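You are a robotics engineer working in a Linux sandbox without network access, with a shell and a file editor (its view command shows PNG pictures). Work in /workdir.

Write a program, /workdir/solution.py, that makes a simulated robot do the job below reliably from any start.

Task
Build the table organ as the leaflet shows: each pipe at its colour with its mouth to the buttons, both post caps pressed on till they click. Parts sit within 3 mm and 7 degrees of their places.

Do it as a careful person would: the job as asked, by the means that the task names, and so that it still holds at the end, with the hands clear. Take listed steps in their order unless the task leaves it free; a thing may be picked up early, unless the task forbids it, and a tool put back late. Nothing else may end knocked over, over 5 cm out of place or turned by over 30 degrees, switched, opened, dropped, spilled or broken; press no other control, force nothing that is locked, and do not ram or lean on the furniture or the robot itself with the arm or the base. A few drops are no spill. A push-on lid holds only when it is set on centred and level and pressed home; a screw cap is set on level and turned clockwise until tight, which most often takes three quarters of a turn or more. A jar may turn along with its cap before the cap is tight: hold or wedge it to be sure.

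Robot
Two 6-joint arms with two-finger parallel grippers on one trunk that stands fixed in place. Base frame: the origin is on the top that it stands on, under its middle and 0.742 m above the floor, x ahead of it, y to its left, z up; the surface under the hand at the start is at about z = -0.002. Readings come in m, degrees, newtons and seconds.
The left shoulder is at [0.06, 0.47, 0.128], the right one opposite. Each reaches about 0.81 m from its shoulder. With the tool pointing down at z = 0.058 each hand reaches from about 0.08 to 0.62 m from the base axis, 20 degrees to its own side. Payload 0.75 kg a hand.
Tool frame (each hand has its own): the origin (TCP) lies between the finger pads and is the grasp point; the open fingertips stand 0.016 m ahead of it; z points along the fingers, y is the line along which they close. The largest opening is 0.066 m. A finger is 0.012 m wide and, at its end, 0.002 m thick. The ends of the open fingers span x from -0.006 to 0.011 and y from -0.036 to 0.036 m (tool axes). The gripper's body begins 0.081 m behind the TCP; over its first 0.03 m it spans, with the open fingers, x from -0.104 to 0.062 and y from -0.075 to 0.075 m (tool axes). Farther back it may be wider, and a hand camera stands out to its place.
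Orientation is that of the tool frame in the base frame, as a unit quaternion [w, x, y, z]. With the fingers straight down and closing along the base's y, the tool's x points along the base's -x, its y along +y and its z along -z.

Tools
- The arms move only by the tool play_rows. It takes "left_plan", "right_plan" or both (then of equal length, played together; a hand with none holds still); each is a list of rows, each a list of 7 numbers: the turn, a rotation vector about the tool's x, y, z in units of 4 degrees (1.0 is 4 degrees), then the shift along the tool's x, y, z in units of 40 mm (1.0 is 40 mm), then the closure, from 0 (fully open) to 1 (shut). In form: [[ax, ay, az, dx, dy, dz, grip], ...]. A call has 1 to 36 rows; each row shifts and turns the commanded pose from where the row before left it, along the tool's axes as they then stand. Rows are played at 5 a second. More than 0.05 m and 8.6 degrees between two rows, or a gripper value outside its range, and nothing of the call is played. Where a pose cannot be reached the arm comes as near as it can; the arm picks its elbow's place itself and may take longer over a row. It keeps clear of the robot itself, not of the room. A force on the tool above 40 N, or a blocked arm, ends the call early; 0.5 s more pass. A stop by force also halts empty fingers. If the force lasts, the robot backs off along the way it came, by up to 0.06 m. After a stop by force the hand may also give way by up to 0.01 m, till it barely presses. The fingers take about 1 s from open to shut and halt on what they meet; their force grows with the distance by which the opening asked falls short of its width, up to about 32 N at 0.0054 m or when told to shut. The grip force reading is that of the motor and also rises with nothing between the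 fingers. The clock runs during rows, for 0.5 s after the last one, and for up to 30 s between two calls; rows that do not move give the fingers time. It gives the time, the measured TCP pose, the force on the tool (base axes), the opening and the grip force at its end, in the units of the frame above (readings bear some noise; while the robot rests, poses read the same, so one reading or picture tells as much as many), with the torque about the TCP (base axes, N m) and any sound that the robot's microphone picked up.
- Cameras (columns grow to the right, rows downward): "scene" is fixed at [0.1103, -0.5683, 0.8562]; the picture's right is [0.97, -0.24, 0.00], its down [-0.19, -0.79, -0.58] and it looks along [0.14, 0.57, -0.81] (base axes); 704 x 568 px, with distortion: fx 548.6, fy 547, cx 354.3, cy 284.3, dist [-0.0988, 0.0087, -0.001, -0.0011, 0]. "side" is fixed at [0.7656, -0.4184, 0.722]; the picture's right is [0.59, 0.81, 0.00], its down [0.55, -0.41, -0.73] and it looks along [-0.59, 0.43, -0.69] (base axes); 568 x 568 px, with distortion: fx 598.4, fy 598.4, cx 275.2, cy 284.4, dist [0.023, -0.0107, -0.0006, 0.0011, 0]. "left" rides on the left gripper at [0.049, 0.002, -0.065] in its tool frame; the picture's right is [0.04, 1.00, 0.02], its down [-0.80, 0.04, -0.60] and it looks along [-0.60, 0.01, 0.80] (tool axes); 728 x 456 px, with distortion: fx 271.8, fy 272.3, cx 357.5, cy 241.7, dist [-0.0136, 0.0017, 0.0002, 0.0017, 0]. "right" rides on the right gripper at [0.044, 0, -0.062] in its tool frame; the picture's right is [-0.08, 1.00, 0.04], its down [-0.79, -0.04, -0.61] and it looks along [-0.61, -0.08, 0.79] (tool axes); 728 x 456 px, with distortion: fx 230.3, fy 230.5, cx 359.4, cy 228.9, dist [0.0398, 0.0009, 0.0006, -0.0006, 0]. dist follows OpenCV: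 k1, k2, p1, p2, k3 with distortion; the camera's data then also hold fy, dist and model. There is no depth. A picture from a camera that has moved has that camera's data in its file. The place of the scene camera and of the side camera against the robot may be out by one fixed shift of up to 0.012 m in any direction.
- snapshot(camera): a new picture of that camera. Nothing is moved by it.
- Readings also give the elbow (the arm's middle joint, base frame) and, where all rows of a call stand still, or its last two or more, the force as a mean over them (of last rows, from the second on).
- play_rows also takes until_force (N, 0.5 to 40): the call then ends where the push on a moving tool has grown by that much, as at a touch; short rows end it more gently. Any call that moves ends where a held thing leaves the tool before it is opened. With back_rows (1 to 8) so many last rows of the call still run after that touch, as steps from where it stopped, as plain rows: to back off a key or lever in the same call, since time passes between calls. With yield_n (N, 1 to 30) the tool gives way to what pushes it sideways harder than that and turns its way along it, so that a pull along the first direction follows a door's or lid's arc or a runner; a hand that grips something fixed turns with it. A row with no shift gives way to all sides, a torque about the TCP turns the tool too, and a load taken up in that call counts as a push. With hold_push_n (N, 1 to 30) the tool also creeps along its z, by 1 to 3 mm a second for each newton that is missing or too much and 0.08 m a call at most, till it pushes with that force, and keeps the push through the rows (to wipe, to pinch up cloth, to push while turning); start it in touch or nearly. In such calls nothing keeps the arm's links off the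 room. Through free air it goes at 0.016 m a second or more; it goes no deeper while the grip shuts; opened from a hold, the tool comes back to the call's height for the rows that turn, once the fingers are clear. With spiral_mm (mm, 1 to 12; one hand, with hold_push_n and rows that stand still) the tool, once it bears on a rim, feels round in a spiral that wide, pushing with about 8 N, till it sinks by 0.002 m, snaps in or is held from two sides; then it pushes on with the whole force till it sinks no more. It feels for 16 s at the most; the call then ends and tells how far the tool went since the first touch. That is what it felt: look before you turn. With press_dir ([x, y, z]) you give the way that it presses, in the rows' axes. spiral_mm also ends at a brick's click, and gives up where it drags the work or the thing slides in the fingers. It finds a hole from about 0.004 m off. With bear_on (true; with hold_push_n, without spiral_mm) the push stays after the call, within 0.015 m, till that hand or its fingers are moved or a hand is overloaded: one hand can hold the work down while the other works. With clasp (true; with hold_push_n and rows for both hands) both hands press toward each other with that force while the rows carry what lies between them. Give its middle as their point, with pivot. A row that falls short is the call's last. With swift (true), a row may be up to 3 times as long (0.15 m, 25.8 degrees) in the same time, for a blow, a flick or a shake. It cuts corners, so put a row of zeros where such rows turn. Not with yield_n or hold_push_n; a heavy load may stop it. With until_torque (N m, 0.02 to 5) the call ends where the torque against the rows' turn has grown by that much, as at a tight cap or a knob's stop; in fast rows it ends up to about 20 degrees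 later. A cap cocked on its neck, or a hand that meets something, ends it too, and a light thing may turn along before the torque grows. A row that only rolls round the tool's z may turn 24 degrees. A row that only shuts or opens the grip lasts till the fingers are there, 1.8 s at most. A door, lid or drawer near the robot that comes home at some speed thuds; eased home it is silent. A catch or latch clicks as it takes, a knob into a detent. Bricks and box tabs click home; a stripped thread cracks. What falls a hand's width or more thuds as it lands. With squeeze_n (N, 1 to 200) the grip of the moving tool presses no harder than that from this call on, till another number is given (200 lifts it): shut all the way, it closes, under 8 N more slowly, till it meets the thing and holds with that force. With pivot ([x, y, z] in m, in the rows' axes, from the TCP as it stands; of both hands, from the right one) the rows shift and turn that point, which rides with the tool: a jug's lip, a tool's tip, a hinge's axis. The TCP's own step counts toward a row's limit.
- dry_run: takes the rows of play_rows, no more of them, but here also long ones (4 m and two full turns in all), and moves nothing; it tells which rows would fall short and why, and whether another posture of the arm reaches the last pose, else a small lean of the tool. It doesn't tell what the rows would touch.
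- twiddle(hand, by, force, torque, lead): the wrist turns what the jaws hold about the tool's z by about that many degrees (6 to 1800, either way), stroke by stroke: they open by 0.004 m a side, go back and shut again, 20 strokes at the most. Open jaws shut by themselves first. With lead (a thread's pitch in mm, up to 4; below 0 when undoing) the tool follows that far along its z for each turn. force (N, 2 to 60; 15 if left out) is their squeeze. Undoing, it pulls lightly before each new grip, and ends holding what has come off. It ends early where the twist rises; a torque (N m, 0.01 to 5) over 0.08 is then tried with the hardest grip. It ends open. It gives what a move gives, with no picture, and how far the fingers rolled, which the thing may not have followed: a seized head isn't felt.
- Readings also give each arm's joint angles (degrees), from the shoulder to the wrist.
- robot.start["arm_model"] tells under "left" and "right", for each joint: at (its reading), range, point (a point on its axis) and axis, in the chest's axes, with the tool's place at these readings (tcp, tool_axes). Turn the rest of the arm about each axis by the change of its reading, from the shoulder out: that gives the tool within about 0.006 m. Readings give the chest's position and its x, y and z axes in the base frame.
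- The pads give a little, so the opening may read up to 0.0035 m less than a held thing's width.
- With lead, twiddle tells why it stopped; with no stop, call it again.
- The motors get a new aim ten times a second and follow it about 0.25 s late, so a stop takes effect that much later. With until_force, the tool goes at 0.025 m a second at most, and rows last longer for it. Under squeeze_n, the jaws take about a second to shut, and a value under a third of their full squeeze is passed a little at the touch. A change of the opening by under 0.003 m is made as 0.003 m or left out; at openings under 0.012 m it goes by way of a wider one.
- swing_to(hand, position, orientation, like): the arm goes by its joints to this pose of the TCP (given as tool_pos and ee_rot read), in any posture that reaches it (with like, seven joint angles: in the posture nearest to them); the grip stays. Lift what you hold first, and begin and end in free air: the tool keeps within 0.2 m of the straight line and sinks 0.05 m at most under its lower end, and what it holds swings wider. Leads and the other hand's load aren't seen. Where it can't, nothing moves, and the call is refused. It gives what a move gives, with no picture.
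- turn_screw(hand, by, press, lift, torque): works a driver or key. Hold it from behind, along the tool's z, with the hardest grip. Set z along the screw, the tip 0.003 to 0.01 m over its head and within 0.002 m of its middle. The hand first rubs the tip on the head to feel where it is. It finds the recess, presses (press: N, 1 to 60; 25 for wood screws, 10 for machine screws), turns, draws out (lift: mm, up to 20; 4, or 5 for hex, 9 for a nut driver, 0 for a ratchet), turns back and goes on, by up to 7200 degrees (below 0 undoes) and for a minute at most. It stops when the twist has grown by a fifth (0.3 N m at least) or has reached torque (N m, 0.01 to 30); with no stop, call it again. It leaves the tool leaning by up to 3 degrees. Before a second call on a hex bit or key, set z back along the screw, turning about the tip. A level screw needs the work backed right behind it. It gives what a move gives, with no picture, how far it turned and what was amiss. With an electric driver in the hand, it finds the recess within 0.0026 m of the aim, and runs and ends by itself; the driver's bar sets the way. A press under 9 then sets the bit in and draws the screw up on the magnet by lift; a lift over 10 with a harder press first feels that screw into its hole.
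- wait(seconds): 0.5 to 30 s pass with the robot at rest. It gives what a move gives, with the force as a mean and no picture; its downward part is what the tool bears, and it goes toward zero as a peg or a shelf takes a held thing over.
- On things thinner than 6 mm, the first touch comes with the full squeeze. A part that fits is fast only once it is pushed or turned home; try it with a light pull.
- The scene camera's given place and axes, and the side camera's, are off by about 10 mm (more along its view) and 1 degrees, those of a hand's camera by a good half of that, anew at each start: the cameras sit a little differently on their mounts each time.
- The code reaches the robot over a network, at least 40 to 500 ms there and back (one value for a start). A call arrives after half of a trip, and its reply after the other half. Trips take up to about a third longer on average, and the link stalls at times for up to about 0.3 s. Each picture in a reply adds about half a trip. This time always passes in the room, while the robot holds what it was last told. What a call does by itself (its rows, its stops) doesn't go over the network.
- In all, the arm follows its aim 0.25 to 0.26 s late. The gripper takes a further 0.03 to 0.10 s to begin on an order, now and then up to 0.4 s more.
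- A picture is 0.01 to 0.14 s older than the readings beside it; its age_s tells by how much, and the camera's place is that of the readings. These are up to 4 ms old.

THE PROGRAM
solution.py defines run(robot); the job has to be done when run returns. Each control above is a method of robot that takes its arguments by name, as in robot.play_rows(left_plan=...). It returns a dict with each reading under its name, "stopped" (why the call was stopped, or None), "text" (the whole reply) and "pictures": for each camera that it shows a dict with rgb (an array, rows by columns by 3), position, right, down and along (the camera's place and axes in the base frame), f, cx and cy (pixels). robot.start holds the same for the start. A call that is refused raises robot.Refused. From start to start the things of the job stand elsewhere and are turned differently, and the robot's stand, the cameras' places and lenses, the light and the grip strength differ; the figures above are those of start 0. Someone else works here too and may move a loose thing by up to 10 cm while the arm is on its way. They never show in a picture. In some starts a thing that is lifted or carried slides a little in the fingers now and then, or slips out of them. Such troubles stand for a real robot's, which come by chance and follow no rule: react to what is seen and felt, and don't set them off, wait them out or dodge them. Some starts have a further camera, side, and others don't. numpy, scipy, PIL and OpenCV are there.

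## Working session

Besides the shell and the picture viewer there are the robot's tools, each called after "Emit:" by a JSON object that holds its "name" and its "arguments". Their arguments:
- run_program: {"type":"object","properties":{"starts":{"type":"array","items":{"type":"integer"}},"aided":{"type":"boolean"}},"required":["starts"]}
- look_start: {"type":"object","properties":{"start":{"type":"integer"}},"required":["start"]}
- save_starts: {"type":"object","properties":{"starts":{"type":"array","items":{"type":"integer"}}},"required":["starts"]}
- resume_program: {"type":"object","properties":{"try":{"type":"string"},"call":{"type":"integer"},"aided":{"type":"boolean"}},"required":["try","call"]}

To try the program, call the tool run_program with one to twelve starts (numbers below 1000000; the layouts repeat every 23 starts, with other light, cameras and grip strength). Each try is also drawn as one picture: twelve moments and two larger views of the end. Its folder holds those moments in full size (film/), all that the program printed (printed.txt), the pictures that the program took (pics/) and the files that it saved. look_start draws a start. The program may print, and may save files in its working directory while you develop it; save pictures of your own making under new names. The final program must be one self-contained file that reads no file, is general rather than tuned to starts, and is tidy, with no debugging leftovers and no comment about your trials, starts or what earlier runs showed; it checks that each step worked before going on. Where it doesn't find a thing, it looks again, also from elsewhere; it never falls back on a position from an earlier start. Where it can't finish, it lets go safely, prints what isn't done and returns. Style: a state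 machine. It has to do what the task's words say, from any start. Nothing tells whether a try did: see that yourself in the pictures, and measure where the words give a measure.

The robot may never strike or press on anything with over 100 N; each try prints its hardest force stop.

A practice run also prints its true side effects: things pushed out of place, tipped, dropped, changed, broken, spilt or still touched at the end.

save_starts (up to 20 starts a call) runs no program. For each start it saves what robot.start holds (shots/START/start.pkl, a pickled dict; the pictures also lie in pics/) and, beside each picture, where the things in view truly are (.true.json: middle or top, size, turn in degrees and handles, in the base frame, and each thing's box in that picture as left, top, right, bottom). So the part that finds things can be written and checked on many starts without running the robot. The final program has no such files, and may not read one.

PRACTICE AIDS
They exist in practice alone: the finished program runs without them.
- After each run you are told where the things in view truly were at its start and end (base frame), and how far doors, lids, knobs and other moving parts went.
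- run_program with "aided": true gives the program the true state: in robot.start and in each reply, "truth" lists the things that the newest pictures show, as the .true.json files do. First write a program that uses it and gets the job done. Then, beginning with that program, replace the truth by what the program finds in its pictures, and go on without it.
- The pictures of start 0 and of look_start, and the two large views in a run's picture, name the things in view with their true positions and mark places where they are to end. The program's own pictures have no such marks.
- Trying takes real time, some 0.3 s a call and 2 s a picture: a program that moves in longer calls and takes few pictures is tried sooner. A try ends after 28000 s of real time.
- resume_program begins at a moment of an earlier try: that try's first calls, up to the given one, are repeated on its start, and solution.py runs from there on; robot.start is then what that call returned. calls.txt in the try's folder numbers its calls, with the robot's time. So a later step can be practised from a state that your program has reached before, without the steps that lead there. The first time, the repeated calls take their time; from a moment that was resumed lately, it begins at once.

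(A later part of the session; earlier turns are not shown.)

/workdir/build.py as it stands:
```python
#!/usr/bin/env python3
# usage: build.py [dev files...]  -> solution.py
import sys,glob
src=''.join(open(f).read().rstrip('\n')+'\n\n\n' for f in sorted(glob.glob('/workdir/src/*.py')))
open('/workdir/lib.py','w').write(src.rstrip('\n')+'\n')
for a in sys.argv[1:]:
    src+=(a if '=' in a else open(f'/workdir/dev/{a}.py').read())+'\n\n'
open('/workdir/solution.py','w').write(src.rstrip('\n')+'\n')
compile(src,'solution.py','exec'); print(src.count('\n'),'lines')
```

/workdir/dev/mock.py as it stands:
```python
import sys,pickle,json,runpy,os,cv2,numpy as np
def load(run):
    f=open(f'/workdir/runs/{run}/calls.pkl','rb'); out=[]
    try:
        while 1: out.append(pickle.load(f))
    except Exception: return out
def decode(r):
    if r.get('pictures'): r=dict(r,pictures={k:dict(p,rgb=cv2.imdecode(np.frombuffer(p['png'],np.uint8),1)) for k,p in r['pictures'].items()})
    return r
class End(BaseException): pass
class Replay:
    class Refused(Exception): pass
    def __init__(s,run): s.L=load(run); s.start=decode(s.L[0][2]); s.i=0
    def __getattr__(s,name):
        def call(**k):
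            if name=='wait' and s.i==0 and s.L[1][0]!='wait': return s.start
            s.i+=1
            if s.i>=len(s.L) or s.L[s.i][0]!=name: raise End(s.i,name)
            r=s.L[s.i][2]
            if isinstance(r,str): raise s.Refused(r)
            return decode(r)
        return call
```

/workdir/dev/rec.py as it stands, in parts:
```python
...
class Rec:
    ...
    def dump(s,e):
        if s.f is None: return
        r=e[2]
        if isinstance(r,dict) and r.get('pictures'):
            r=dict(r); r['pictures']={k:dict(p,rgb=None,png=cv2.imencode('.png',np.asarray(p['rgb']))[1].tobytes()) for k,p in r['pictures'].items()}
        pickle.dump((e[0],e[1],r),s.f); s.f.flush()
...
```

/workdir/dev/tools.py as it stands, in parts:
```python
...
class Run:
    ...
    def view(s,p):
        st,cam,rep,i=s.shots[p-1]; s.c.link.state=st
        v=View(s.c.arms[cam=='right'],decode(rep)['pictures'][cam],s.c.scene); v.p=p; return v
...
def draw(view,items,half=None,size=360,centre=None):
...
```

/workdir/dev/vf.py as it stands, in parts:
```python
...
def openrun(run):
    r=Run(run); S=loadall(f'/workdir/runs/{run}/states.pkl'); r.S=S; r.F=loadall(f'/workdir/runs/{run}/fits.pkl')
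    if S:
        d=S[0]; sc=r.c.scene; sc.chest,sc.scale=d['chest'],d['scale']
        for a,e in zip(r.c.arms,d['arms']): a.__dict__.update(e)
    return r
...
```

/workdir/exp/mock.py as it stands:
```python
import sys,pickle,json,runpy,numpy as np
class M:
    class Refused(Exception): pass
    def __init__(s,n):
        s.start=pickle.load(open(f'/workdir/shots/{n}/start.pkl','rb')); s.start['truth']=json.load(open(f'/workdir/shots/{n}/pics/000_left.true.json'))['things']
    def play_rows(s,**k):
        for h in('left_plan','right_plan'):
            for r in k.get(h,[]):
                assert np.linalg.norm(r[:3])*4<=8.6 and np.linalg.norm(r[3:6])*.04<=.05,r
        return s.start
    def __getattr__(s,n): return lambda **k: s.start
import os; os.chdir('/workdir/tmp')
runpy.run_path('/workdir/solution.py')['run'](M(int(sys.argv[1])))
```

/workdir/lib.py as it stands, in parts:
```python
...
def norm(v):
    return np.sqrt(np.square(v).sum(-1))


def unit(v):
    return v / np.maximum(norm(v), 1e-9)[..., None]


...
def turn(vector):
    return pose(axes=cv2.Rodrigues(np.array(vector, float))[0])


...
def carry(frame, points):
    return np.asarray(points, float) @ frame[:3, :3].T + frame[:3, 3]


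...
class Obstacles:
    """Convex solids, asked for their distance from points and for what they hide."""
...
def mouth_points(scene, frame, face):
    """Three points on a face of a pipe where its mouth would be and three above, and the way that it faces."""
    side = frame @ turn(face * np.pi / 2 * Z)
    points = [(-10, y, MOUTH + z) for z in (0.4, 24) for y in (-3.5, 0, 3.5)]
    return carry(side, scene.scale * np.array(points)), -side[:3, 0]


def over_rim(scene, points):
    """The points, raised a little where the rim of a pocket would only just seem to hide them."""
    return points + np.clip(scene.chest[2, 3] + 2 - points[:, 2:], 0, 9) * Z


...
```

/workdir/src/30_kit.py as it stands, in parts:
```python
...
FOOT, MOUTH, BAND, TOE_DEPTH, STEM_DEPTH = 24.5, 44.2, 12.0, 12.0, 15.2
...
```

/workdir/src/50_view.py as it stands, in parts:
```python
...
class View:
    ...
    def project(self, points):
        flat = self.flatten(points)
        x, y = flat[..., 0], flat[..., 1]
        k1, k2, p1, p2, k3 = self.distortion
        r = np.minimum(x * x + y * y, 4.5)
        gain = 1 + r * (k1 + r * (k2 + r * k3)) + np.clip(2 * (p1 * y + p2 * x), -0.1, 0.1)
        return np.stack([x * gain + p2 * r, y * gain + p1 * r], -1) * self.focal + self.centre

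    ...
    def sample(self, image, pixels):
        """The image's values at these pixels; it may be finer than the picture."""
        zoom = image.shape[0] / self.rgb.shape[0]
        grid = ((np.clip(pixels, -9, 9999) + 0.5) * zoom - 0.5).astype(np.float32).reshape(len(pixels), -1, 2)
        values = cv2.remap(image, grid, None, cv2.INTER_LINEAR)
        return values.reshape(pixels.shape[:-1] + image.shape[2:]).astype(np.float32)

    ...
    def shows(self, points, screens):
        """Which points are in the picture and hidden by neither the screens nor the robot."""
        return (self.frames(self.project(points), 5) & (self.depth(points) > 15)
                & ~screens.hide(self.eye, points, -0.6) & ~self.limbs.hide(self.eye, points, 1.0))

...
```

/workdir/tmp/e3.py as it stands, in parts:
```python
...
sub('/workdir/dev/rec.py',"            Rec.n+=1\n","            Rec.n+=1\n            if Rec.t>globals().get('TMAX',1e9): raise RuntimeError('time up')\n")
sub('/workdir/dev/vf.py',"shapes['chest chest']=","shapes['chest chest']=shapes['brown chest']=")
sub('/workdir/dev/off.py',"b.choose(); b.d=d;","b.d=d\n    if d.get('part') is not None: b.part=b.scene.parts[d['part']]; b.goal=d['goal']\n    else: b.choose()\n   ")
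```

```bash
cd /workdir; for r in 0 1 2 3 4 5 6 7 8 10 15; do echo "== $r"; awk '/ chain /{c=$0} / press /{print c; print $0}' runs/018_start$r/log.txt | sed -E 's/^ *([0-9]+) +[0-9.]+ p[0-9]+ /\1 /; s/  +/ /g' | paste - - | cut -c1-150; done
```

```text
== 0
202 chain l(h8 p74 a-0)	228 press False 9 [0.6, -0.3, 33.3] moved [-0.28 0.31 -1.3 ]
231 chain l(h6 p75 a0)	256 press False 9 [-1.3, 3.5, 35.8] moved [-0.29 0.31 0.6 ]
259 chain l(h6 p76 a0)	285 press False 10 [-0.1, -2.2, 35.9] moved [0.21 0.5 0.2 ]
288 chain l(h6 p77 a0)	314 press False 10 [-0.4, 1.5, 37.7] moved [-0.29 0.41 -0.3 ]
317 chain l(h6 p79 a0)	352 press False 9 [-0.9, -0.4, 34.9] moved [-0.09 0.11 -0.1 ]
370 chain l(h8 p-44 a180)	395 press True 7 [4.2, -4.8, 20.8] moved [-2.59 -0.19 -5.53]
408 chain r(h8 p-60 a-180)	435 press False 10 [0.2, -0.2, 35.8] moved [-0.83 -0.44 -2.92]
438 chain r(h6 p-64 a-180)	463 press False 9 [-1.5, -6.4, 35.4] moved [-0.08 0.06 0.17]
466 chain r(h5 p-62 a-180)	491 press False 9 [-0.4, -2.5, 33.9] moved [-0.18 -0.14 0.17]
494 chain r(h5 p-61 a-180)	519 press False 9 [1.0, 1.9, 34.3] moved [ 0.1 -0.01 0.21]
522 chain r(h5 p-61 a-180)	547 press False 9 [0.6, 2.0, 33.8] moved [ 0.01 -0.03 0.08]
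== 1
154 chain l(h12 p-59 a180)	178 press True 7 [4.2, -3.2, 21.2] moved [-0.48 0.31 -6.74]
197 chain r(h9 p58 a-0)	217 press True 3 [-1.8, -1.8, 12.4] moved [-0.05 -0.46 -1.48]
== 2
164 chain l(h11 p-60 a180)	186 press True 6 [2.6, -1.8, 19.9] moved [ 0.41 0.39 -1.7 ]
214 chain r(h12 p61 a0)	234 press True 3 [0.0, 1.1, 11.9] moved [-0.16 -0.37 -1.09]
== 3
194 chain l(h9 p59 a-0)	214 press True 4 [-0.3, 1.1, 14.8] moved [ 0.42 -0.11 -1.41]
227 chain r(h9 p-45 a-180)	254 press True 9 [2.3, 4.1, 28.6] moved [-0.85 0.48 -6.33]
== 4
158 chain l(h9 p73 a0)	180 press True 5 [0.8, -0.5, 19.2] moved [ 0. 0. -1.5]
193 chain r(h10 p-11 a-0)	216 press True 6 [0.7, 0.8, 20.0] moved [-0.2 -0.4 -1.89]
== 5
230 chain l(h9 p73 a-0)	250 press True 3 [-2.2, 0.6, 13.2] moved [-0.51 -0.01 -0.99]
263 chain r(h10 p75 a-0)	285 press True 5 [1.7, 1.5, 20.5] moved [-0.48 -0. -2.72]
== 6
240 chain l(h10 p-46 a-180)	261 press True 3 [0.1, 1.6, 11.7] moved [-0.35 0.37 -1.34]
274 chain r(h11 p-45 a-180)	295 press True 4 [-2.4, -2.6, 16.4] moved [-0.49 0.09 -0.98]
== 7
155 chain l(h10 p-45 a-180)	179 press True 6 [2.2, -0.7, 18.6] moved [-0.13 -0.49 -6.09]
193 chain r(h9 p74 a0)	220 press False 10 [0.8, -0.6, 35.0] moved [-0.13 0.23 -1.19]
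223 chain r(h7 p72 a0)	251 press False 10 [-2.0, -1.0, 36.6] moved [-0.1 -0.1 -0.07]
254 chain r(h7 p73 a0)	279 press False 9 [-0.8, -2.6, 34.2] moved [-0.12 -0.09 -0.01]
282 chain r(h7 p73 a0)	317 press False 9 [-1.7, -0.1, 34.3] moved [-0.1 -0.53 0.1 ]
320 chain r(h6 p74 a0)	345 press False 9 [-2.3, -2.2, 35.3] moved [ 0.27 -0.06 0.02]
348 chain r(h6 p73 a0)	373 press False 9 [-2.9, -2.8, 35.0] moved [0.09 0.12 0.02]
== 8
203 chain l(h10 p-44 a-180)	225 press True 6 [2.7, -3.3, 21.2] moved [ 0.69 0.18 -2.12]
238 chain r(h13 p76 a-30)	265 press False 10 [-2.3, -4.5, 35.8] moved [-0.5 -0.48 -5.07]
268 chain r(h7 p77 a-30)	303 press False 9 [-4.5, -6.3, 36.5] moved [0.52 0.19 0.25]
355 chain r(h6 p80 a-30)	382 press False 9 [-2.7, -6.5, 35.6] moved [ 0.22 0.15 -0.23]
== 10
155 chain l(h10 p-75 a180)	182 press True 10 [3.2, -6.8, 31.1] moved [-1.51 -0.11 -4.61]
211 chain r(h11 p74 a-0)	232 press True 4 [1.1, 0.3, 15.4] moved [-0.01 0.08 -1.8 ]
== 15
180 chain l(h10 p76 a0)	201 press True 4 [1.7, -1.7, 15.5] moved [ 0.42 0. -1.4 ]
215 chain r(h10 p-46 a180)	239 press True 7 [0.0, -1.8, 21.2] moved [-0.49 0.28 -5.98]
```

```bash
cd /workdir; cat dev/vf.py; cat dev/d5.py; cat dev/off.py; cat dev/res.py; cat dev/ed.py; cat dev/rec.py
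```

```text
# vf.py run cols size pics...   (pic or pic:half or pic:f for full)
from tools import *
def loadall(f):
    f=open(f,'rb'); out=[]
    try:
        while 1: out.append(pickle.load(f))
    except Exception: return out
def openrun(run):
    r=Run(run); S=loadall(f'/workdir/runs/{run}/states.pkl'); r.S=S; r.F=loadall(f'/workdir/runs/{run}/fits.pkl')
    if S:
        d=S[0]; sc=r.c.scene; sc.chest,sc.scale=d['chest'],d['scale']
        for a,e in zip(r.c.arms,d['arms']): a.__dict__.update(e)
    return r
if __name__=='__main__':
    r=openrun(sys.argv[1]); cols,size=int(sys.argv[2]),int(sys.argv[3]); sc=r.c.scene
    shapes={p.name:p.shape for p in kit_parts(sc.scale)}; shapes['chest chest']=shapes['brown chest']=chest_shape(sc.scale); ims=[];lab=[]
    for a in sys.argv[4:]:
        p,_,h=a.partition(':'); p=int(p); v=r.view(p); last={}
        for f in r.F:
            if f[2]==p: last[f[1]]=f
        items=[(shapes[f[1]],f[3],Obstacles(f[5])) for f in last.values() if f[3] is not None]
        if h=='f' or not items: ims.append(draw(v,items,364,size,np.array([364,228]))[int(size*.18):int(size*.82)])
        else: ims.append(draw(v,items,float(h) if h else None,size))
        lab.append('%d%s '%(p,v.arm.side[0])+' '.join('%.2f'%f[4] for f in last.values()))
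    mont(ims,'/workdir/tmp/m.png',cols,None,lab)
def main(robot):
    import base64,zlib
    b=Builder(robot); d=pickle.loads(zlib.decompress(base64.b64decode(RESUME))); restore(b,d); b.goal=d['goal']
    part,seat=b.part,b.seat; arm=part.carrier; t0=arm.tool
    def now(tag): log('NOW',tag,(arm.tool-t0)[:3,3],turn_of(arm.tool@inverse(t0))/DEG,b.link.state[arm.side+'_force'],b.link.state[arm.side+'_moment'],b.link.state[arm.side+'_gripper_force'],b.link.clicks)
    q=arm.joints; now('start')
    for f in (10,20,28,36):
        arm.play([arm.aim(q,f)]*5); now(str(f)); log((arm.command-arm.read_tool)[:3,3])
    b.gauge(part,seat)
    arm.play([arm.aim(q,f) for f in (25,12,0,0,0)]); now('0')
    for f in (15,22,30,30):
        if b.link.clicks: break
        b.link.call('play_rows',**{arm.side+'_plan':[[0,0,0,0,0,0,1]]*20},hold_push_n=f,press_dir=(-arm.tool[2,:3]).tolist()); now('hold %d'%f); arm.lose_step(); arm.anchor(); now('anchored')
    for f in (40,45,50,55,60):
        if b.link.clicks: break
        arm.play([arm.aim(q,f*s) for s in (.5,.75,1,1,1,1)]); now(str(f))
    b.gauge(part,seat)
from vf import *
def trace_ns():
    ns=dict(lib.__dict__); s=open('/workdir/dev/trace.py').read()
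    exec(s[s.index('def tw'):s.index('FITS=')]+s[s.index('def restore'):s.index('def enter')],ns); return ns
NS=trace_ns(); gd=NS['gd']; tw=NS['tw']
def at(run,n):
    """Builder as it was at call n (a state's start)"""
    S=loadall(f'/workdir/runs/{run}/states.pkl'); d=[s for s in S if s['n']<=n][-1]; R=Replay(run); b=Builder(R); NS['restore'](b,d)
    b.link.state=next(r for _,_,r in R.L[:n+1][::-1] if isinstance(r,dict) and 'left_tool_pos' in r); b.d=d
    if d.get('part') is not None: b.part=b.scene.parts[d['part']]; b.goal=d['goal']
    else: b.choose()
    return b
def loc(b,p): return (carry(inverse(b.scene.chest),p)/b.scene.scale).round()
# res.py run [call] -> lists states or prints RESUME arg
from vf import *
import base64,zlib
S=loadall(f'/workdir/runs/{sys.argv[1]}/states.pkl')
if len(sys.argv)<3: print(' '.join(f"{s['n']}:{s['state']}" for s in S if s['state']!='choose'))
else:
    d=[s for s in S if s['n']==int(sys.argv[2])][-1]; print("RESUME='%s'"%base64.b64encode(zlib.compress(pickle.dumps(d))).decode())
def sub(f,a,b,n=1):
    import glob
    f=glob.glob('/workdir/src/'+f+'*')[0] if f[0].isdigit() else f
    s=open(f).read(); assert s.count(a)>=1,(f,a); assert n!=1 or s.count(a)==1,(f,a,s.count(a)); open(f,'w').write(s.replace(a,b))
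def put(f,name,text):
    """replace the def/class of this name by text"""
    import glob,re
    f=glob.glob('/workdir/src/'+f+'*')[0] if f[0].isdigit() else f
    L=open(f).read().split('\n'); hits=[i for i,l in enumerate(L) if re.match(r'\s*(def|class) '+name+r'\b',l)]; assert len(hits)==1,(name,hits)
    i=hits[0]; ind=len(L[i])-len(L[i].lstrip()); j=i+1
    while j<len(L) and (not L[j].strip() or len(L[j])-len(L[j].lstrip())>ind): j+=1
    while not L[j-1].strip(): j-=1
    if not text:
        while L[i-1].strip().startswith('@'): i-=1
        while j<len(L)-1 and not L[j].strip(): j+=1
    open(f,'w').write('\n'.join(L[:i]+(text.strip('\n').split('\n') if text else [])+L[j:]))
import pickle, traceback, time, sys
LOG=[]
def log(*a):
    s=' '.join(np.array2string(x,precision=2,suppress_small=True,max_line_width=250) if isinstance(x,np.ndarray) else ('%.2f'%x if isinstance(x,(float,np.floating)) else str(x)) for x in a)
    s='%4d %6.1f p%-3d %s'%(Rec.n,Rec.t,Rec.pics,s)
    with open('log.txt','a') as f: f.write(s+'\n')
class Rec:
    n=0; t=0.0; pics=0; truth=None
    def __init__(s,robot):
        s.robot=robot; s.start=robot.start; s.Refused=robot.Refused; s.f=None if type(robot).__name__ in ('Replay','Mock') else open('calls.pkl','wb'); s.dump(('start',{},robot.start)); Rec.truth=robot.start.get('truth')
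    def dump(s,e):
        if s.f is None: return
        r=e[2]
        if isinstance(r,dict) and r.get('pictures'):
            r=dict(r); r['pictures']={k:dict(p,rgb=None,png=cv2.imencode('.png',np.asarray(p['rgb']))[1].tobytes()) for k,p in r['pictures'].items()}
        pickle.dump((e[0],e[1],r),s.f); s.f.flush()
    def __getattr__(s,name):
        def call(**k):
            Rec.n+=1
            if Rec.t>globals().get('TMAX',1e9): raise RuntimeError('time up')
            try: r=getattr(s.robot,name)(**k)
            except s.Refused as e:
                s.dump((name,k,str(e))); log('REFUSED',name,e); raise
            s.dump((name,k,r)); Rec.t=r.get('time_s') or Rec.t; Rec.pics+=name=='snapshot'; Rec.truth=r.get('truth') or Rec.truth
            if r.get('stopped'): log('STOPPED',name,r['stopped'])
            extra=[l for l in r['text'].split('\n') if not l.startswith(('left','right','chest','time_s'))]
            if extra and name!='snapshot': log('TEXT',name,' | '.join(extra)[:300])
            return r
        return call
def run(robot):
    t=time.process_time()
    try: main(Rec(robot))
    except Exception: log(traceback.format_exc()); print(traceback.format_exc()[-300:])
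    log('cpu',time.process_time()-t)
```

```bash
cd /workdir; grep -n "yellow" runs/018_start4/log.txt | grep -E "STATE|spot" | sed -E 's/  +/ /g' | cut -c1-150; for r in 0 1 2 3 4 5 6 7 10 15; do echo "== $r"; grep -E " mouth | STATE release .* pipe" runs/018_start$r/log.txt | sed -E 's/^ *([0-9]+) +[0-9.]+ p[0-9]+ /\1 /; s/  +/ /g' | grep -B1 "release" | grep -v "^--" | paste - - | sed -E 's/STATE release//; s/cpu.*//' | cut -c1-150; done
```

```text
63: 117 228.9 p36 spot yellow pipe True [ 38. -374. -44.] [-0.03 -0.02 1. ] [ 0. 0. -0.25 -0.4 ]
314: 261 488.1 p80 STATE pick yellow pipe cpu 203
327: 276 520.6 p83 STATE plan yellow pipe cpu 205
330: 277 520.6 p84 STATE hand_over yellow pipe cpu 206
340: 291 557.4 p86 STATE plan yellow pipe cpu 206
343: 292 557.4 p87 STATE hand_over yellow pipe cpu 207
352: 303 574.4 p89 STATE plan yellow pipe cpu 207
355: 304 574.4 p90 STATE present yellow pipe cpu 207
365: 312 597.9 p92 STATE lower yellow pipe cpu 208
398: 329 626.4 p98 STATE release yellow pipe cpu 209
== 0
586 mouth True [ 0.42 -0.35 -0.37 -0.1 ] [ 3.4 -0.35 -0.37 -0.1 ]	606  green pipe 
679 mouth True [ -0.34 -3.92 -17.05 -4.61] [ -0.34 -3.92 -17.05 -4.61]	700  yellow pipe 
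726 mouth True [ 0.56 -0.72 -0.21 -2.74] [ 3.64 -0.72 -0.21 -2.74]	739  orange pipe 
776 mouth True [ 0.83 0. 0. -2.94] [ 3.87 0. 0. -2.94]	790  red pipe 
819 mouth True [ 0.61 -4.65 -0.79 -0.26] [ 4.12 -4.65 -0.79 -0.26]	832  teal pipe 
864 mouth True [ 0.77 -3.43 -0.28 -0.39] [ 0.77 -3.43 -0.28 -0.39]	886  blue pipe 
932 mouth True [ 0.89 -7.26 -6.43 -0.71] [ 0.89 -7.26 -6.43 -0.71]	946  purple pipe 
1007 mouth True [ 0.59 -3.4 -0.8 -0.18] [ 4.05 -3.4 -0.8 -0.18]	1027  white pipe 
== 1
245 mouth True [ 0.9 -3.84 0. -0.62] [ 4.1 -3.84 0. -0.62]	258  green pipe 
283 mouth True [ 0.22 -1.64 -0.73 -0.13] [ 3.43 -1.64 -0.73 -0.13]	296  yellow pipe 
321 mouth True [ 0.79 0. 0. -4.29] [ 3.85 0. 0. -4.29]	334  orange pipe 
357 mouth True [ 0.62 0. 0. -0.28] [ 3.74 0. 0. -0.28]	370  red pipe 
416 mouth True [ 0.72 -0.2 -0.24 0.24] [ 3.86 -0.2 -0.24 0.24]	429  teal pipe 
476 mouth True [ 0.43 -0.96 0. -0.15] [ 3.57 -0.96 0. -0.15]	489  blue pipe 
532 mouth True [ 0.72 -8.95 -0.26 -0.04] [ 4.03 -8.95 -0.26 -0.04]	552  purple pipe 
570 mouth True [ 0.73 -5.41 0. -0.09] [ 3.85 -5.41 0. -0.09]	583  white pipe 
== 2
263 mouth True [ 0.47 -0.18 -0.3 -3. ] [ 3.49 -0.18 -0.3 -3. ]	276  green pipe 
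349 mouth True [ 17.8 0.48 6.66 -11.25] [ 17.8 0.48 6.66 -11.25]	363  yellow pipe 
383 mouth True [ 1.08 0. 0. -5.05] [ 1.08 0. 0. -5.05]	397  orange pipe 
433 mouth True [ 0.4 -0.14 -2.55 -3.23] [ 3.52 -0.14 -2.55 -3.23]	446  red pipe 
468 mouth True [ 0.72 -4.7 0. 0. ] [ 3.87 -4.7 0. 0. ]	488  teal pipe 
517 mouth True [-0.04 -4.38 -1.28 -0.57] [ 3.11 -4.38 -1.28 -0.57]	537  blue pipe 
588 mouth True [ 0.85 -0.75 -0.15 0.85] [ 4.08 -0.75 -0.15 0.85]	608  purple pipe 
799 mouth True [ 0.75 -90.64 0. -54.75] [ 3.99 -90.64 0. -54.75]	826  white pipe 
== 3
280 mouth True [ 0.88 -1.03 0. 0. ] [ 4.09 -1.03 0. 0. ]	293  green pipe 
319 mouth True [ 0.43 -0.05 -0.43 -5.27] [ 3.67 -0.05 -0.43 -5.27]	332  yellow pipe 
352 mouth True [ 0.89 -0.41 -0.37 -0.23] [ 0.89 -0.41 -0.37 -0.23]	365  orange pipe 
388 mouth True [ 1. 0. 0. -4.86] [ 4.22 0. 0. -4.86]	401  red pipe 
425 mouth True [ 0.94 -4.04 0. 0. ] [ 4.08 -4.04 0. 0. ]	445  teal pipe 
463 mouth True [ 0.83 -0.06 0. -0.16] [ 3.83 -0.06 0. -0.16]	476  blue pipe 
494 mouth True [ 0.63 -0.26 0. 0. ] [ 3.74 -0.26 0. 0. ]	507  purple pipe 
645 mouth True [ 0.5 -91.72 -0.04 -26.42] [ 3.66 -91.72 -0.04 -26.42]	658  white pipe 
== 4
244 mouth True [ 0.32 -0.47 -0.65 -0.49] [ 3.67 -0.47 -0.65 -0.49]	257  green pipe 
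307 mouth True [ 6.04 -11.68 0.2 -0.25] [ 6.04 -11.68 0.2 -0.25]	329  yellow pipe 
395 mouth True [ 1.67 -0.13 -15.89 -0.43] [ 1.67 -0.13 -15.89 -0.43]	409  orange pipe 
461 mouth False [ 0.44 0. -0.74 -22.53] [ 0.44 0. -0.74 -22.53]	471  red pipe 
519 mouth True [ 0.28 -0.3 -0.08 -0.34] [ 3.7 -0.3 -0.08 -0.34]	532  teal pipe 
559 mouth True [ 0.56 -4.55 -0.2 -0.59] [ 3.88 -4.55 -0.2 -0.59]	572  blue pipe 
622 mouth True [ 0.78 -4.96 0.06 -5.6 ] [ 4.05 -4.96 0.06 -5.6 ]	635  purple pipe 
680 mouth True [ 5.66 1.19 -0.19 -0.08] [ 5.66 1.19 -0.19 -0.08]	701  white pipe 
== 5
309 mouth True [ 0.76 0. 0. -3.42] [ 3.97 0. 0. -3.42]	322  green pipe 
344 mouth True [ 0.36 -2.13 0. -0.24] [ 3.4 -2.13 0. -0.24]	365  yellow pipe 
398 mouth True [ 0.99 0. 0. -0.31] [ 3.54 0.72 -2.4 -2. ]	411  orange pipe 
474 mouth True [ 1.52 -0.46 -9.87 -5.05] [ 1.52 -0.46 -9.87 -5.05]	488  red pipe 
563 mouth True [ 1.51 -6.15 0. -8.83] [ 1.51 -6.15 0. -8.83]	576  teal pipe 
613 mouth True [ 0.5 -7.72 -0.03 -9.96] [ 3.62 -7.72 -0.03 -9.96]	633  blue pipe 
660 mouth True [ 0.63 -4.78 -0.06 -0.88] [ 3.74 -4.78 -0.06 -0.88]	673  purple pipe 
697 mouth True [ 0.64 -3.76 -0.43 -0.23] [ 3.64 -3.76 -0.43 -0.23]	717  white pipe 
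== 6
321 mouth True [ 0.52 -0.31 -0.74 -0.28] [ 3.49 -0.31 -0.74 -0.28]	334  green pipe 
386 mouth True [ 0.49 -0.21 -12.94 -4.73] [ 3.57 -0.21 -12.94 -4.73]	407  yellow pipe 
474 mouth True [ 1.11 -6.79 -13.58 -4.6 ] [ 1.11 -6.79 -13.58 -4.6 ]	496  orange pipe 
523 mouth True [ 0.2 -0.6 -0.6 -4.75] [ 3.08 -0.6 -0.6 -4.75]	543  red pipe 
573 mouth True [ 0.14 -0.43 -0.61 -0.48] [ 3.28 -0.43 -0.61 -0.48]	586  teal pipe 
627 mouth True [ 0.58 -0.15 -0.35 -0.14] [ 3.72 -0.15 -0.35 -0.14]	647  blue pipe 
674 mouth True [ 0.55 -6.62 -0.15 -1.38] [ 3.65 -6.62 -0.15 -1.38]	688  purple pipe 
741 mouth True [ 0. -7. -6.24 -1.68] [ 0. -7. -6.24 -1.68]	755  white pipe 
== 7
400 mouth True [ 5.95 0. -0.09 -0.36] [ 5.95 0. -0.09 -0.36]	413  green pipe 
438 mouth True [ 0.55 -0.8 0. 0. ] [ 3.59 -0.8 0. 0. ]	451  yellow pipe 
471 mouth True [ 1.16 0. 0. -4.18] [ 1.16 0. 0. -4.18]	485  orange pipe 
508 mouth True [ 0.44 -0.05 0. -0.04] [ 3.68 -0.05 0. -0.04]	521  red pipe 
547 mouth True [ 0.64 -0.08 -0.28 -0.62] [ 3.53 -0.08 -0.28 -1.48]	561  teal pipe 
579 mouth True [ 0.67 -0.1 0. 0. ] [ 3.82 -0.1 0. 0. ]	592  blue pipe 
635 mouth True [ 0. -6.84 -0.77 -0.38] [ 3.27 -6.84 -0.77 -0.38]	648  purple pipe 
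697 mouth True [ 0.46 -11.43 -0.63 -6.19] [ 0.46 -11.43 -0.63 -6.19]	711  white pipe 
== 10
272 mouth True [ 0.61 -0.14 -10.03 -0.11] [ 2.86 -0.14 -10.03 -0.9 ]	286  green pipe 
328 mouth True [ 0.74 -8.67 -0.2 -0.17] [ 3.85 -8.67 -0.2 -0.17]	358  yellow pipe 
383 mouth True [ 0.82 0. -0.05 -4.59] [ 3.78 0. -0.05 -4.59]	396  orange pipe 
425 mouth True [ 0.17 -0.27 -0.26 -0.55] [ 3.26 -0.27 -0.26 -0.55]	438  red pipe 
465 mouth True [ 0.53 -0.34 -0.21 -0.13] [ 3.64 -0.34 -0.21 -0.13]	479  teal pipe 
505 mouth True [ 0.56 -0.07 -0.25 -0.65] [ 3.68 -0.07 -0.25 -0.65]	518  blue pipe 
550 mouth True [ 1.09 0. 0. -8.1 ] [ 1.09 0. 0. -8.1 ]	572  purple pipe 
599 mouth True [ 0.47 -4.7 -0.42 -0.78] [ 3.49 -4.7 -0.42 -0.78]	612  white pipe 
== 15
278 mouth True [ 0.51 -0.06 -12.07 -0.32] [ 2.35 -0.06 -12.07 -3.09]	291  green pipe 
340 mouth True [ 0.44 -4.17 -11.9 -0.03] [ 3.62 -4.17 -11.9 -0.03]	353  yellow pipe 
383 mouth True [ 0.53 -0.14 -0.45 -0.42] [ 3.99 -0.14 -0.45 -0.42]	397  orange pipe 
439 mouth True [ 0.82 -0.06 -0.3 -4.44] [ 3.96 -0.06 -0.3 -4.44]	459  red pipe 
485 mouth True [ 0.89 -3.34 -0.02 -0.32] [ 4.44 -3.34 -0.02 -0.32]	498  teal pipe 
539 mouth True [ 0.64 -0.12 -0.43 -0.28] [ 4.05 -0.12 -0.43 -0.28]	569  blue pipe 
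611 mouth True [ 0.53 -6.23 -0.22 -0.7 ] [ 3.91 -6.23 -0.22 -0.7 ]	631  purple pipe 
650 mouth True [ 0.44 -3.77 -0.09 -0.64] [ 4.02 -3.77 -0.09 -0.64]	663  white pipe 
```

```bash
cd /workdir; ./lg 018_start4 259 312 "travel|  line" | cut -c1-130; python3 - <<'E'
import re
s=open('/workdir/dev/vf.py').read()
s=s.replace("else: ims.append(draw(v,items,float(h) if h else None,size))","else: ims.append(draw(v,items[::-1],float(h) if h else None,size))")
open('/workdir/dev/vf.py','w').write(s)
E
python3 build.py >/dev/null; ./py dev/vf.py 018_start4 4 400 83:f 84:f 85:f 86:f 87:f 88:f 89:f 90:f; grep -n "def draw" -A22 dev/tools.py
```

```text
261 p80 sight dark rack l 79 0.9 297 [-0.3 -1.0 0.0 0. 0.0 0.2]
261 p80 sight green pipe l 79 0.7 110 [0.2 0.6 0.7 -0.9 0.8 -0.4]
261 p80 measure l [0.1 0.6 -48.2 0.0 -0.5 -0.3] d [-0.0 -0.0 0.0] doubt 0.65
261 p80 sight dark rack r 80 0.8 296 [-0.2 -0.9 -0.2 0.0 0.0 0.2]
261 p80 sight green pipe r 80 0.6 56 [-0.1 0.1 -0.1 0.1 -0.0 0.6]
261 p80 measure r [0.1 0.7 -48.2 0.0 -0.5 0.0] d [0.0 0.2 -0.1] doubt 0.60
261 p80 STATE pick yellow pipe cpu 203
265 p81 sight yellow pipe r 81 0.6 86 [-1.9 1.5 -1.5 -0.9 1.9 -0.2]
268 p82 sight yellow pipe r 82 0.6 173 [-3.4 -0.2 -1.5 -1.1 1.7 0.8]
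268 p82 mouth True [0. 0. -0.2 -0.4] [-0.8 0.2 -0.2 -0.4]
268 p82 chain r(h83 p30 a-90) meeting l(h60 p-115 a-0) meeting r(h83 p45 a90)
272 p83 confirm True [-2.3 2.6 -1.7] [0.5 1.9 1.8] [33.7 -369.0 -45.7]
275 p83 grip r 17.60
276 p83 STATE plan yellow pipe cpu 205
277 p84 sight yellow pipe r 84 0.7 89 [1.6 -0.1 -0.1 -0.2 1.7 0.3]
277 p84 chain r(h84 p32 a-90) meeting l(h60 p-115 a-0) meeting r(h83 p45 a90)
277 p84 STATE hand_over yellow pipe cpu 206
282 p85 sight yellow pipe r 85 0.7 87 [-0.0 0.3 -1.2 -0.2 1.4 -0.1]
286 p86 sight yellow pipe l 86 0.7 78 [0.2 0.4 -0.1 -0.8 -0.1 1.3]
289 p86 grip l 17.60
291 p86 STATE plan yellow pipe cpu 206
292 p87 sight yellow pipe l 87 0.8 75 [-0.4 -0.0 0.1 -0.2 0.0 -0.2]
292 p87 chain l(h61 p-115 a-180) meeting r(h83 p45 a90)
292 p87 STATE hand_over yellow pipe cpu 207
295 p88 sight yellow pipe l 88 0.5 111 [-0.1 0.4 -0.2 -0.5 -0.1 -0.1]
298 p89 sight yellow pipe r 89 0.7 64 [1.0 -0.0 1.7 0.0 0.2 -0.1]
301 p89 grip r 17.60
303 p89 STATE plan yellow pipe cpu 207
304 p90 sight yellow pipe r 90 0.7 66 [-0.5 0.1 0.0 0.0 0.2 0.]
304 p90 chain r(h82 p45 a90)
304 p90 STATE present yellow pipe cpu 207
307 p91 sight dark rack r 91 0.6 11 [0. 1.2 -0.1 -0.0 0.0 0.1]
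307 p91 sight yellow pipe r 91 0.6 63 [-1.1 -1.2 -0.2 -0.1 -2.4 -0.2]
307 p91 measure own [1.5 3.3 47.2 -0.1 -2.3 0.2] d [0.1 0.1 0.1] doubt 2.12
307 p91 mouth True [6.0 -11.6 0.2 -0.2] [6.0 -11.6 0.2 -0.2]
312 p92 sight dark rack l 92 0.8 305 [0.2 1.0 -0.6 -0.1 -0.0 -0.2]
312 p92 sight yellow pipe l 92 0.6 67 [-0.2 -0.1 -0.7 0.1 1.9 0.5]
312 p92 measure l [1.3 0.9 47.9 0.0 -0.6 -0.3] d [-0.0 0.0 -0.0] doubt 0.55
312 p92 STATE lower yellow pipe cpu 208
25:def draw(view,items,half=None,size=360,centre=None):
26-    P=[]
27-    for shape,f,screens in items:
28-        p,_=shape.edges(f,view.eye); P.append(view.project(p[view.shows(p,screens)]))
29-    A=P[0] if P else []
30-    if half and centre is None: centre=view.project(carry(items[0][1],Z*(25 if items[0][0].length>60 else 8)))
31-    if centre is None: centre=(A.min(0)+A.max(0))/2 if len(A) else np.array([364,228])
32-    if half is None: half=np.ptp(A,axis=0).max()/2+12 if len(A) else 300
33-    z=size/(2*half); M=np.array([[z,0,size/2-z*centre[0]],[0,z,size/2-z*centre[1]]])
34-    I=cv2.warpAffine(np.ascontiguousarray(view.rgb[...,::-1]),M,(size,size),flags=cv2.INTER_CUBIC); I=(255*(I/255.)**.75).astype(np.uint8)
35-    for k,p in enumerate(P):
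36-        for q in p*z+M[:,2]: cv2.circle(I,tuple((q*8).round().astype(int)),6,[(0,255,0),(255,255,0),(255,0,255)][k%3],-1,cv2.LINE_AA,3)
37-    return I
38-def truthparts(r,truth=None):
39-    sc=r.c.scene; out=[]; kit=kit_parts(sc.scale)
40-    for t in truth or r.truth:
41-        n=t['name'].split()[0]; kind='pipe' if n in PIPES else 'rack' if 'rack' in t['name'] else 'button' if 'button' in t['name'] else 'cap' if 'cap' in t['name'] else None
42-        if not kind: continue
43-        p=next(p for p in kit if p.kind==kind and p.place is None and (kind!='pipe' or p.colour==n))
44-        p.place=pose(1e3*np.array(t['centre']),spin_z((t['yaw']+90)*DEG))@pose(-p.shape.middle); p.tilt=t['tilt']; out.append(p)
45-    return out
46-def sideview(v,frame,half,zs,s,ppm=8):
47-    """picture laid on the plane through the frame's z axis that faces the camera"""
```

View /workdir/tmp/m.png

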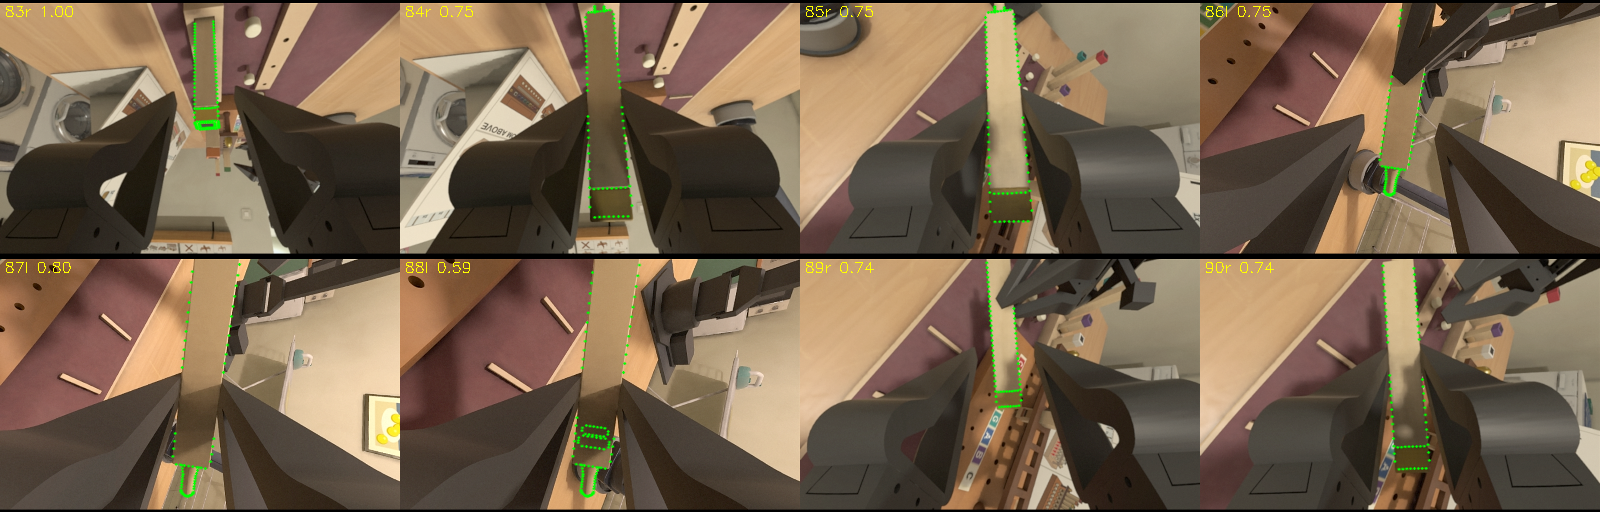

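```bash
cd /workdir; cat src/50_view.py | sed -n 1,110p; cat > tmp/t40.py <<'E'
from vf import *
out=[]
for s in (0,1,2,3,4,5,6,7,10,15):
    r=openrun(f'018_start{s}'); sc=r.c.scene; last={}
    for f in r.F:
        if f[0]=='sight' and 'pipe' in f[1] and f[4]>.45: last[f[2],f[1]]=f
    for (p,name),f in last.items():
        v=None
        v=r.view(p); scr=Obstacles(f[5])
        for face in range(4):
            pts,facing=mouth_points(sc,f[3],face); way=v.eye-pts[1]
            if facing@unit(way)>.25 and v.shows(over_rim(sc,pts),scr).all():
                side=f[3]@turn(face*np.pi/2*Z)
                zs,ys=np.meshgrid(np.arange(30,-18.1,-1.),np.arange(-12,12.1,1.),indexing='ij')
                P=carry(side,sc.scale*np.c_[np.full(zs.size,-10),ys.ravel(),MOUTH+zs.ravel()])
                patch=v.sample(v.rgb,v.project(P)).reshape(*zs.shape,3)
                out.append(dict(s=s,p=p,name=name,face=face,patch=patch,cos=facing@unit(way),d=norm(way),shown=v.shows(P,scr).reshape(zs.shape),z=pts[1][2]-sc.chest[2,3]))
    print(s,len(out),flush=True)
pickle.dump(out,open('/workdir/tmp/mouths.pkl','wb'))
E
time ./py tmp/t40.py
```

```text
# ---------------------------------------------------------------- pictures

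class View:
    """A picture of a hand's camera, with the robot's posture at that moment."""

    def __init__(self, arm, picture, scene):
        self.arm, self.scene, self.rgb = arm, scene, np.ascontiguousarray(picture["rgb"], np.uint8)
        self.focal = np.array([picture["f"], picture.get("fy", picture["f"])])
        self.centre = np.array([picture["cx"], picture["cy"]]) - 0.5
        self.distortion = np.array(picture.get("dist", np.zeros(5)), float)
        self.read_joints, self.read_pose = arm.read_joints, camera_pose(picture)
        self.relocate()
        solids = [solid for each in scene.arms for solid in each.solids()]
        self.robot = [solid for solid in solids if Obstacles([solid]).gaps(self.eye[None])[0] > 9]
        self.limbs = Obstacles(self.robot)

    def relocate(self):
        self.pose = self.arm.correction(self.read_joints) @ self.read_pose @ self.arm.mount_fix
        self.eye = self.pose[:3, 3]

    def depth(self, points):
        return (points - self.eye) @ self.pose[:3, 2]

    def flatten(self, points):
        local = (points - self.eye) @ self.pose[:3, :3]
        return local[..., :2] / np.maximum(local[..., 2:], 2.0)

    def project(self, points):
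        flat = self.flatten(points)
        x, y = flat[..., 0], flat[..., 1]
        k1, k2, p1, p2, k3 = self.distortion
        r = np.minimum(x * x + y * y, 4.5)
        gain = 1 + r * (k1 + r * (k2 + r * k3)) + np.clip(2 * (p1 * y + p2 * x), -0.1, 0.1)
        return np.stack([x * gain + p2 * r, y * gain + p1 * r], -1) * self.focal + self.centre

    def rays(self, pixels):
        seen = ((np.array(pixels, float) - self.centre) / self.focal).reshape(-1, 1, 2)
        flat = cv2.undistortPointsIter(seen, np.eye(3), self.distortion, None, None, (3, 30, 1e-8))[:, 0]
        return unit(np.c_[flat, np.ones(len(flat))] @ self.pose[:3, :3].T)

    def on_level(self, pixels, height):
        rays = self.rays(pixels)
        return self.eye + rays * (height - self.eye[2]) / np.minimum(rays[:, 2:], -1e-3)

    def frames(self, pixels, border=3):
        return np.all((pixels > border) & (pixels < np.array(self.rgb.shape[1::-1]) - 1 - border), -1)

    def sample(self, image, pixels):
        """The image's values at these pixels; it may be finer than the picture."""
        zoom = image.shape[0] / self.rgb.shape[0]
        grid = ((np.clip(pixels, -9, 9999) + 0.5) * zoom - 0.5).astype(np.float32).reshape(len(pixels), -1, 2)
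        values = cv2.remap(image, grid, None, cv2.INTER_LINEAR)
        return values.reshape(pixels.shape[:-1] + image.shape[2:]).astype(np.float32)

    @cached_property
    def unmasked(self):
        """One where the picture does not show the robot."""
        mask = np.ones(self.rgb.shape[:2], np.uint8)
        for solid in self.robot:
            points = skin(solid, 5 if norm(solid - self.eye).min() < 100 else 60)
            points = points[self.depth(points) > 4]
            if len(points) > 2:
                cv2.fillConvexPoly(mask, cv2.convexHull(self.project(points).astype(np.int32)), 0)
        return cv2.erode(mask, np.ones((7, 7), np.uint8))

    @cached_property
    def slopes(self):
        """The colours, and their change to the right and downward."""
        image = blurred(self.rgb, 0.7) + 18
        return image, cv2.Sobel(image, -1, 1, 0, scale=1 / 8), cv2.Sobel(image, -1, 0, 1, scale=1 / 8)

    @cached_property
    def grain(self):
        """How strong an edge has to be to stand out."""
        image, right, _ = self.slopes
        return 0.02 + 2 * np.median(norm(right / image)[self.unmasked > 0])

    @cached_property
    def edge_distances(self):
        """For each of twelve directions, the distance to the next such edge in quarter pixels."""
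        image, right, down = self.slopes
        slope = np.sqrt(np.square((right + 1j * down) / blurred(image, 2)).sum(-1)) * (100 / self.grain)
        edges = cv2.Canny(slope.real.astype(np.int16), slope.imag.astype(np.int16), 80, 150, L2gradient=True)
        angles = 2 * np.angle(slope)
        bare = [(edges == 0) | (np.cos(angles - n * np.pi / 6) < 0.75) for n in range(12)]
        return np.array([np.minimum(4 * cv2.distanceTransform(mask.astype(np.uint8), cv2.DIST_L2, 3), 255)
                         for mask in bare], np.uint8)

    def edge_offsets(self, pixels, normals, reach):
        """How far along its normal the edge lies from each pixel; nan where there is none."""
        steps = np.arange(-reach - 1, reach + 1.1, 0.5)
        lines = pixels[:, None] + steps[:, None] * normals[:, None]
        image, right, down = (self.sample(layer, lines) for layer in self.slopes)
        strengths = norm((right * normals[:, None, :1] + down * normals[:, None, 1:]) / image.mean(1, keepdims=True))
        middle, before, after = strengths[:, 2:-2], strengths[:, :-4], strengths[:, 4:]
        peaks = (middle >= np.maximum(strengths[:, 1:-3], strengths[:, 3:-1])) & (middle > 0.7 * self.grain)
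        best = np.arange(len(pixels)), (peaks * np.sqrt(middle) / (1 + (1.5 * steps[2:-2] / reach) ** 2)).argmax(1)
        fine = np.clip((after - before) / np.maximum(4 * middle - 2 * before - 2 * after, 1e-6), -0.5, 0.5)
        return np.where(peaks, steps[2:-2] + fine, np.nan)[best]

    @cached_property
    def colours(self):
        """For each colour of the camera's palette and for brass, where the picture at half size has it."""
        tints = tint(cv2.resize(blurred(self.rgb, 0.8), None, fx=0.5, fy=0.5))
        palette = {name: np.median(samples, 0) for name, samples in self.arm.palette.items()}
        nearest = np.argmin([np.minimum(norm(tints - tint(0.95 * colour)), norm(tints - tint(0.55 * colour)))
                             for colour in palette.values()], 0)
        brown, yellow = tint(palette["chest"])[1:], tint(palette["yellow"])[1:]
        gold = (tints[..., 1:] - brown) @ (yellow - brown) / norm(yellow - brown) ** 2
        around = cv2.morphologyEx(blurred(gold, 2), cv2.MORPH_OPEN, np.ones((35, 35)))
0 107
1 195
2 349
3 462
4 577
5 678
6 789
7 878
10 968
15 1068
real	0m19.418s
user	0m17.171s
sys	0m0.923s
```

```bash
cd /workdir; cat > tmp/t41.py <<'E'
from vf import *
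D=pickle.load(open('/workdir/tmp/mouths.pkl','rb'))
def at(d,z,ys=(-3,0,3)): return d['patch'][30-z][[12+y for y in ys]].mean()
for d in D:
    d['old']=at(d,0)/(at(d,24)+1); d['new']=at(d,0)/(min(at(d,24),at(d,-6))+1); d['side']=at(d,0)/(max(at(d,0,(-8,)),at(d,0,(8,)))+1)
S=sorted([d for d in D if .3<d['old']<.8],key=lambda d:d['old'])
print(len(S),sum(d['old']<.3 for d in D))
S=[S[i] for i in np.linspace(0,len(S)-1,min(len(S),100)).astype(int)]
ims=[cv2.resize((255*(d['patch'][...,::-1]/255)**.75).astype(np.uint8),None,fx=3,fy=3,interpolation=cv2.INTER_NEAREST) for d in S]
for I,d in zip(ims,S):
    for k,n in enumerate(('old','new','side')): cv2.putText(I,'%.2f'%d[n],(18,12+12*k),0,.4,(0,255,0))
while len(ims)%20: ims.append(ims[0]*0)
cv2.imwrite('/workdir/tmp/m.png',np.vstack([np.hstack(ims[i:i+20]) for i in range(0,len(ims),20)]))
E
./py tmp/t41.py
```

```text
361 296
```

View /workdir/tmp/m.png

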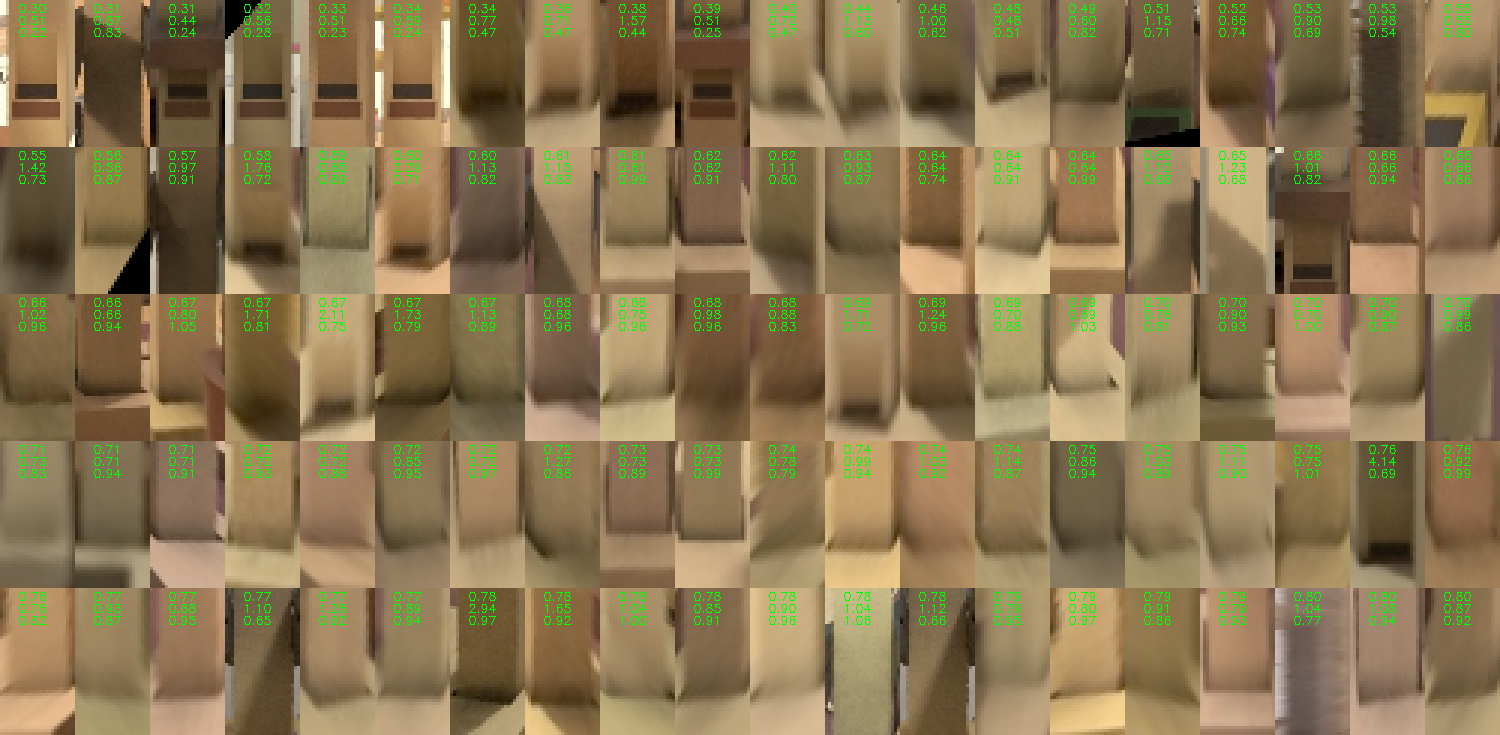

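```bash
cd /workdir; cat > tmp/t41.py <<'E'
from vf import *
D=pickle.load(open('/workdir/tmp/mouths.pkl','rb'))
for d in D:
    g=d['patch'].mean(-1)[::-1]  # row index = z+18
    mid=g[:,[8,12,16]]
    R=[]
    for dz in range(-6,4):
        slot=mid[18+dz-1:18+dz+2].mean(0).max(); above=mid[18+dz+6:18+dz+9].mean(); side=g[18+dz-1:18+dz+2][:,[3,4,20,21]].mean()
        R.append((slot/(above+1),slot/(side+1)))
    R=np.array(R); k=R[:,0].argmin(); d['old']=mid[18].mean()/(mid[42].mean()+1); d['new']=R[k,0]; d['side']=R[k,1]
print(np.histogram([d['new'] for d in D],np.arange(0,1.2,.05))[0]); print(np.histogram([d['old'] for d in D],np.arange(0,1.2,.05))[0])
S=sorted([d for d in D if .42<d['new']<.74],key=lambda d:d['new'])
print(len(S))
S=[S[i] for i in np.linspace(0,len(S)-1,min(len(S),100)).astype(int)]
ims=[cv2.resize((255*(d['patch'][...,::-1]/255)**.75).astype(np.uint8),None,fx=3,fy=3,interpolation=cv2.INTER_NEAREST) for d in S]
for I,d in zip(ims,S):
    for k,n in enumerate(('old','new','side')): cv2.putText(I,'%.2f'%d[n],(18,12+12*k),0,.4,(0,255,0))
while len(ims)%20: ims.append(ims[0]*0)
cv2.imwrite('/workdir/tmp/m.png',np.vstack([np.hstack(ims[i:i+20]) for i in range(0,len(ims),20)]))
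E
./py tmp/t41.py
```

```text
[  2   1   0   0  20  93 138  69  23  14  13  13  18  41  73 105  88  45  38 172  46  24  19]
[  0   0  12  94 135  53  24  14   4  11  19  22  39  75  62  85  70  68  68 101  61  10   8]
168
```

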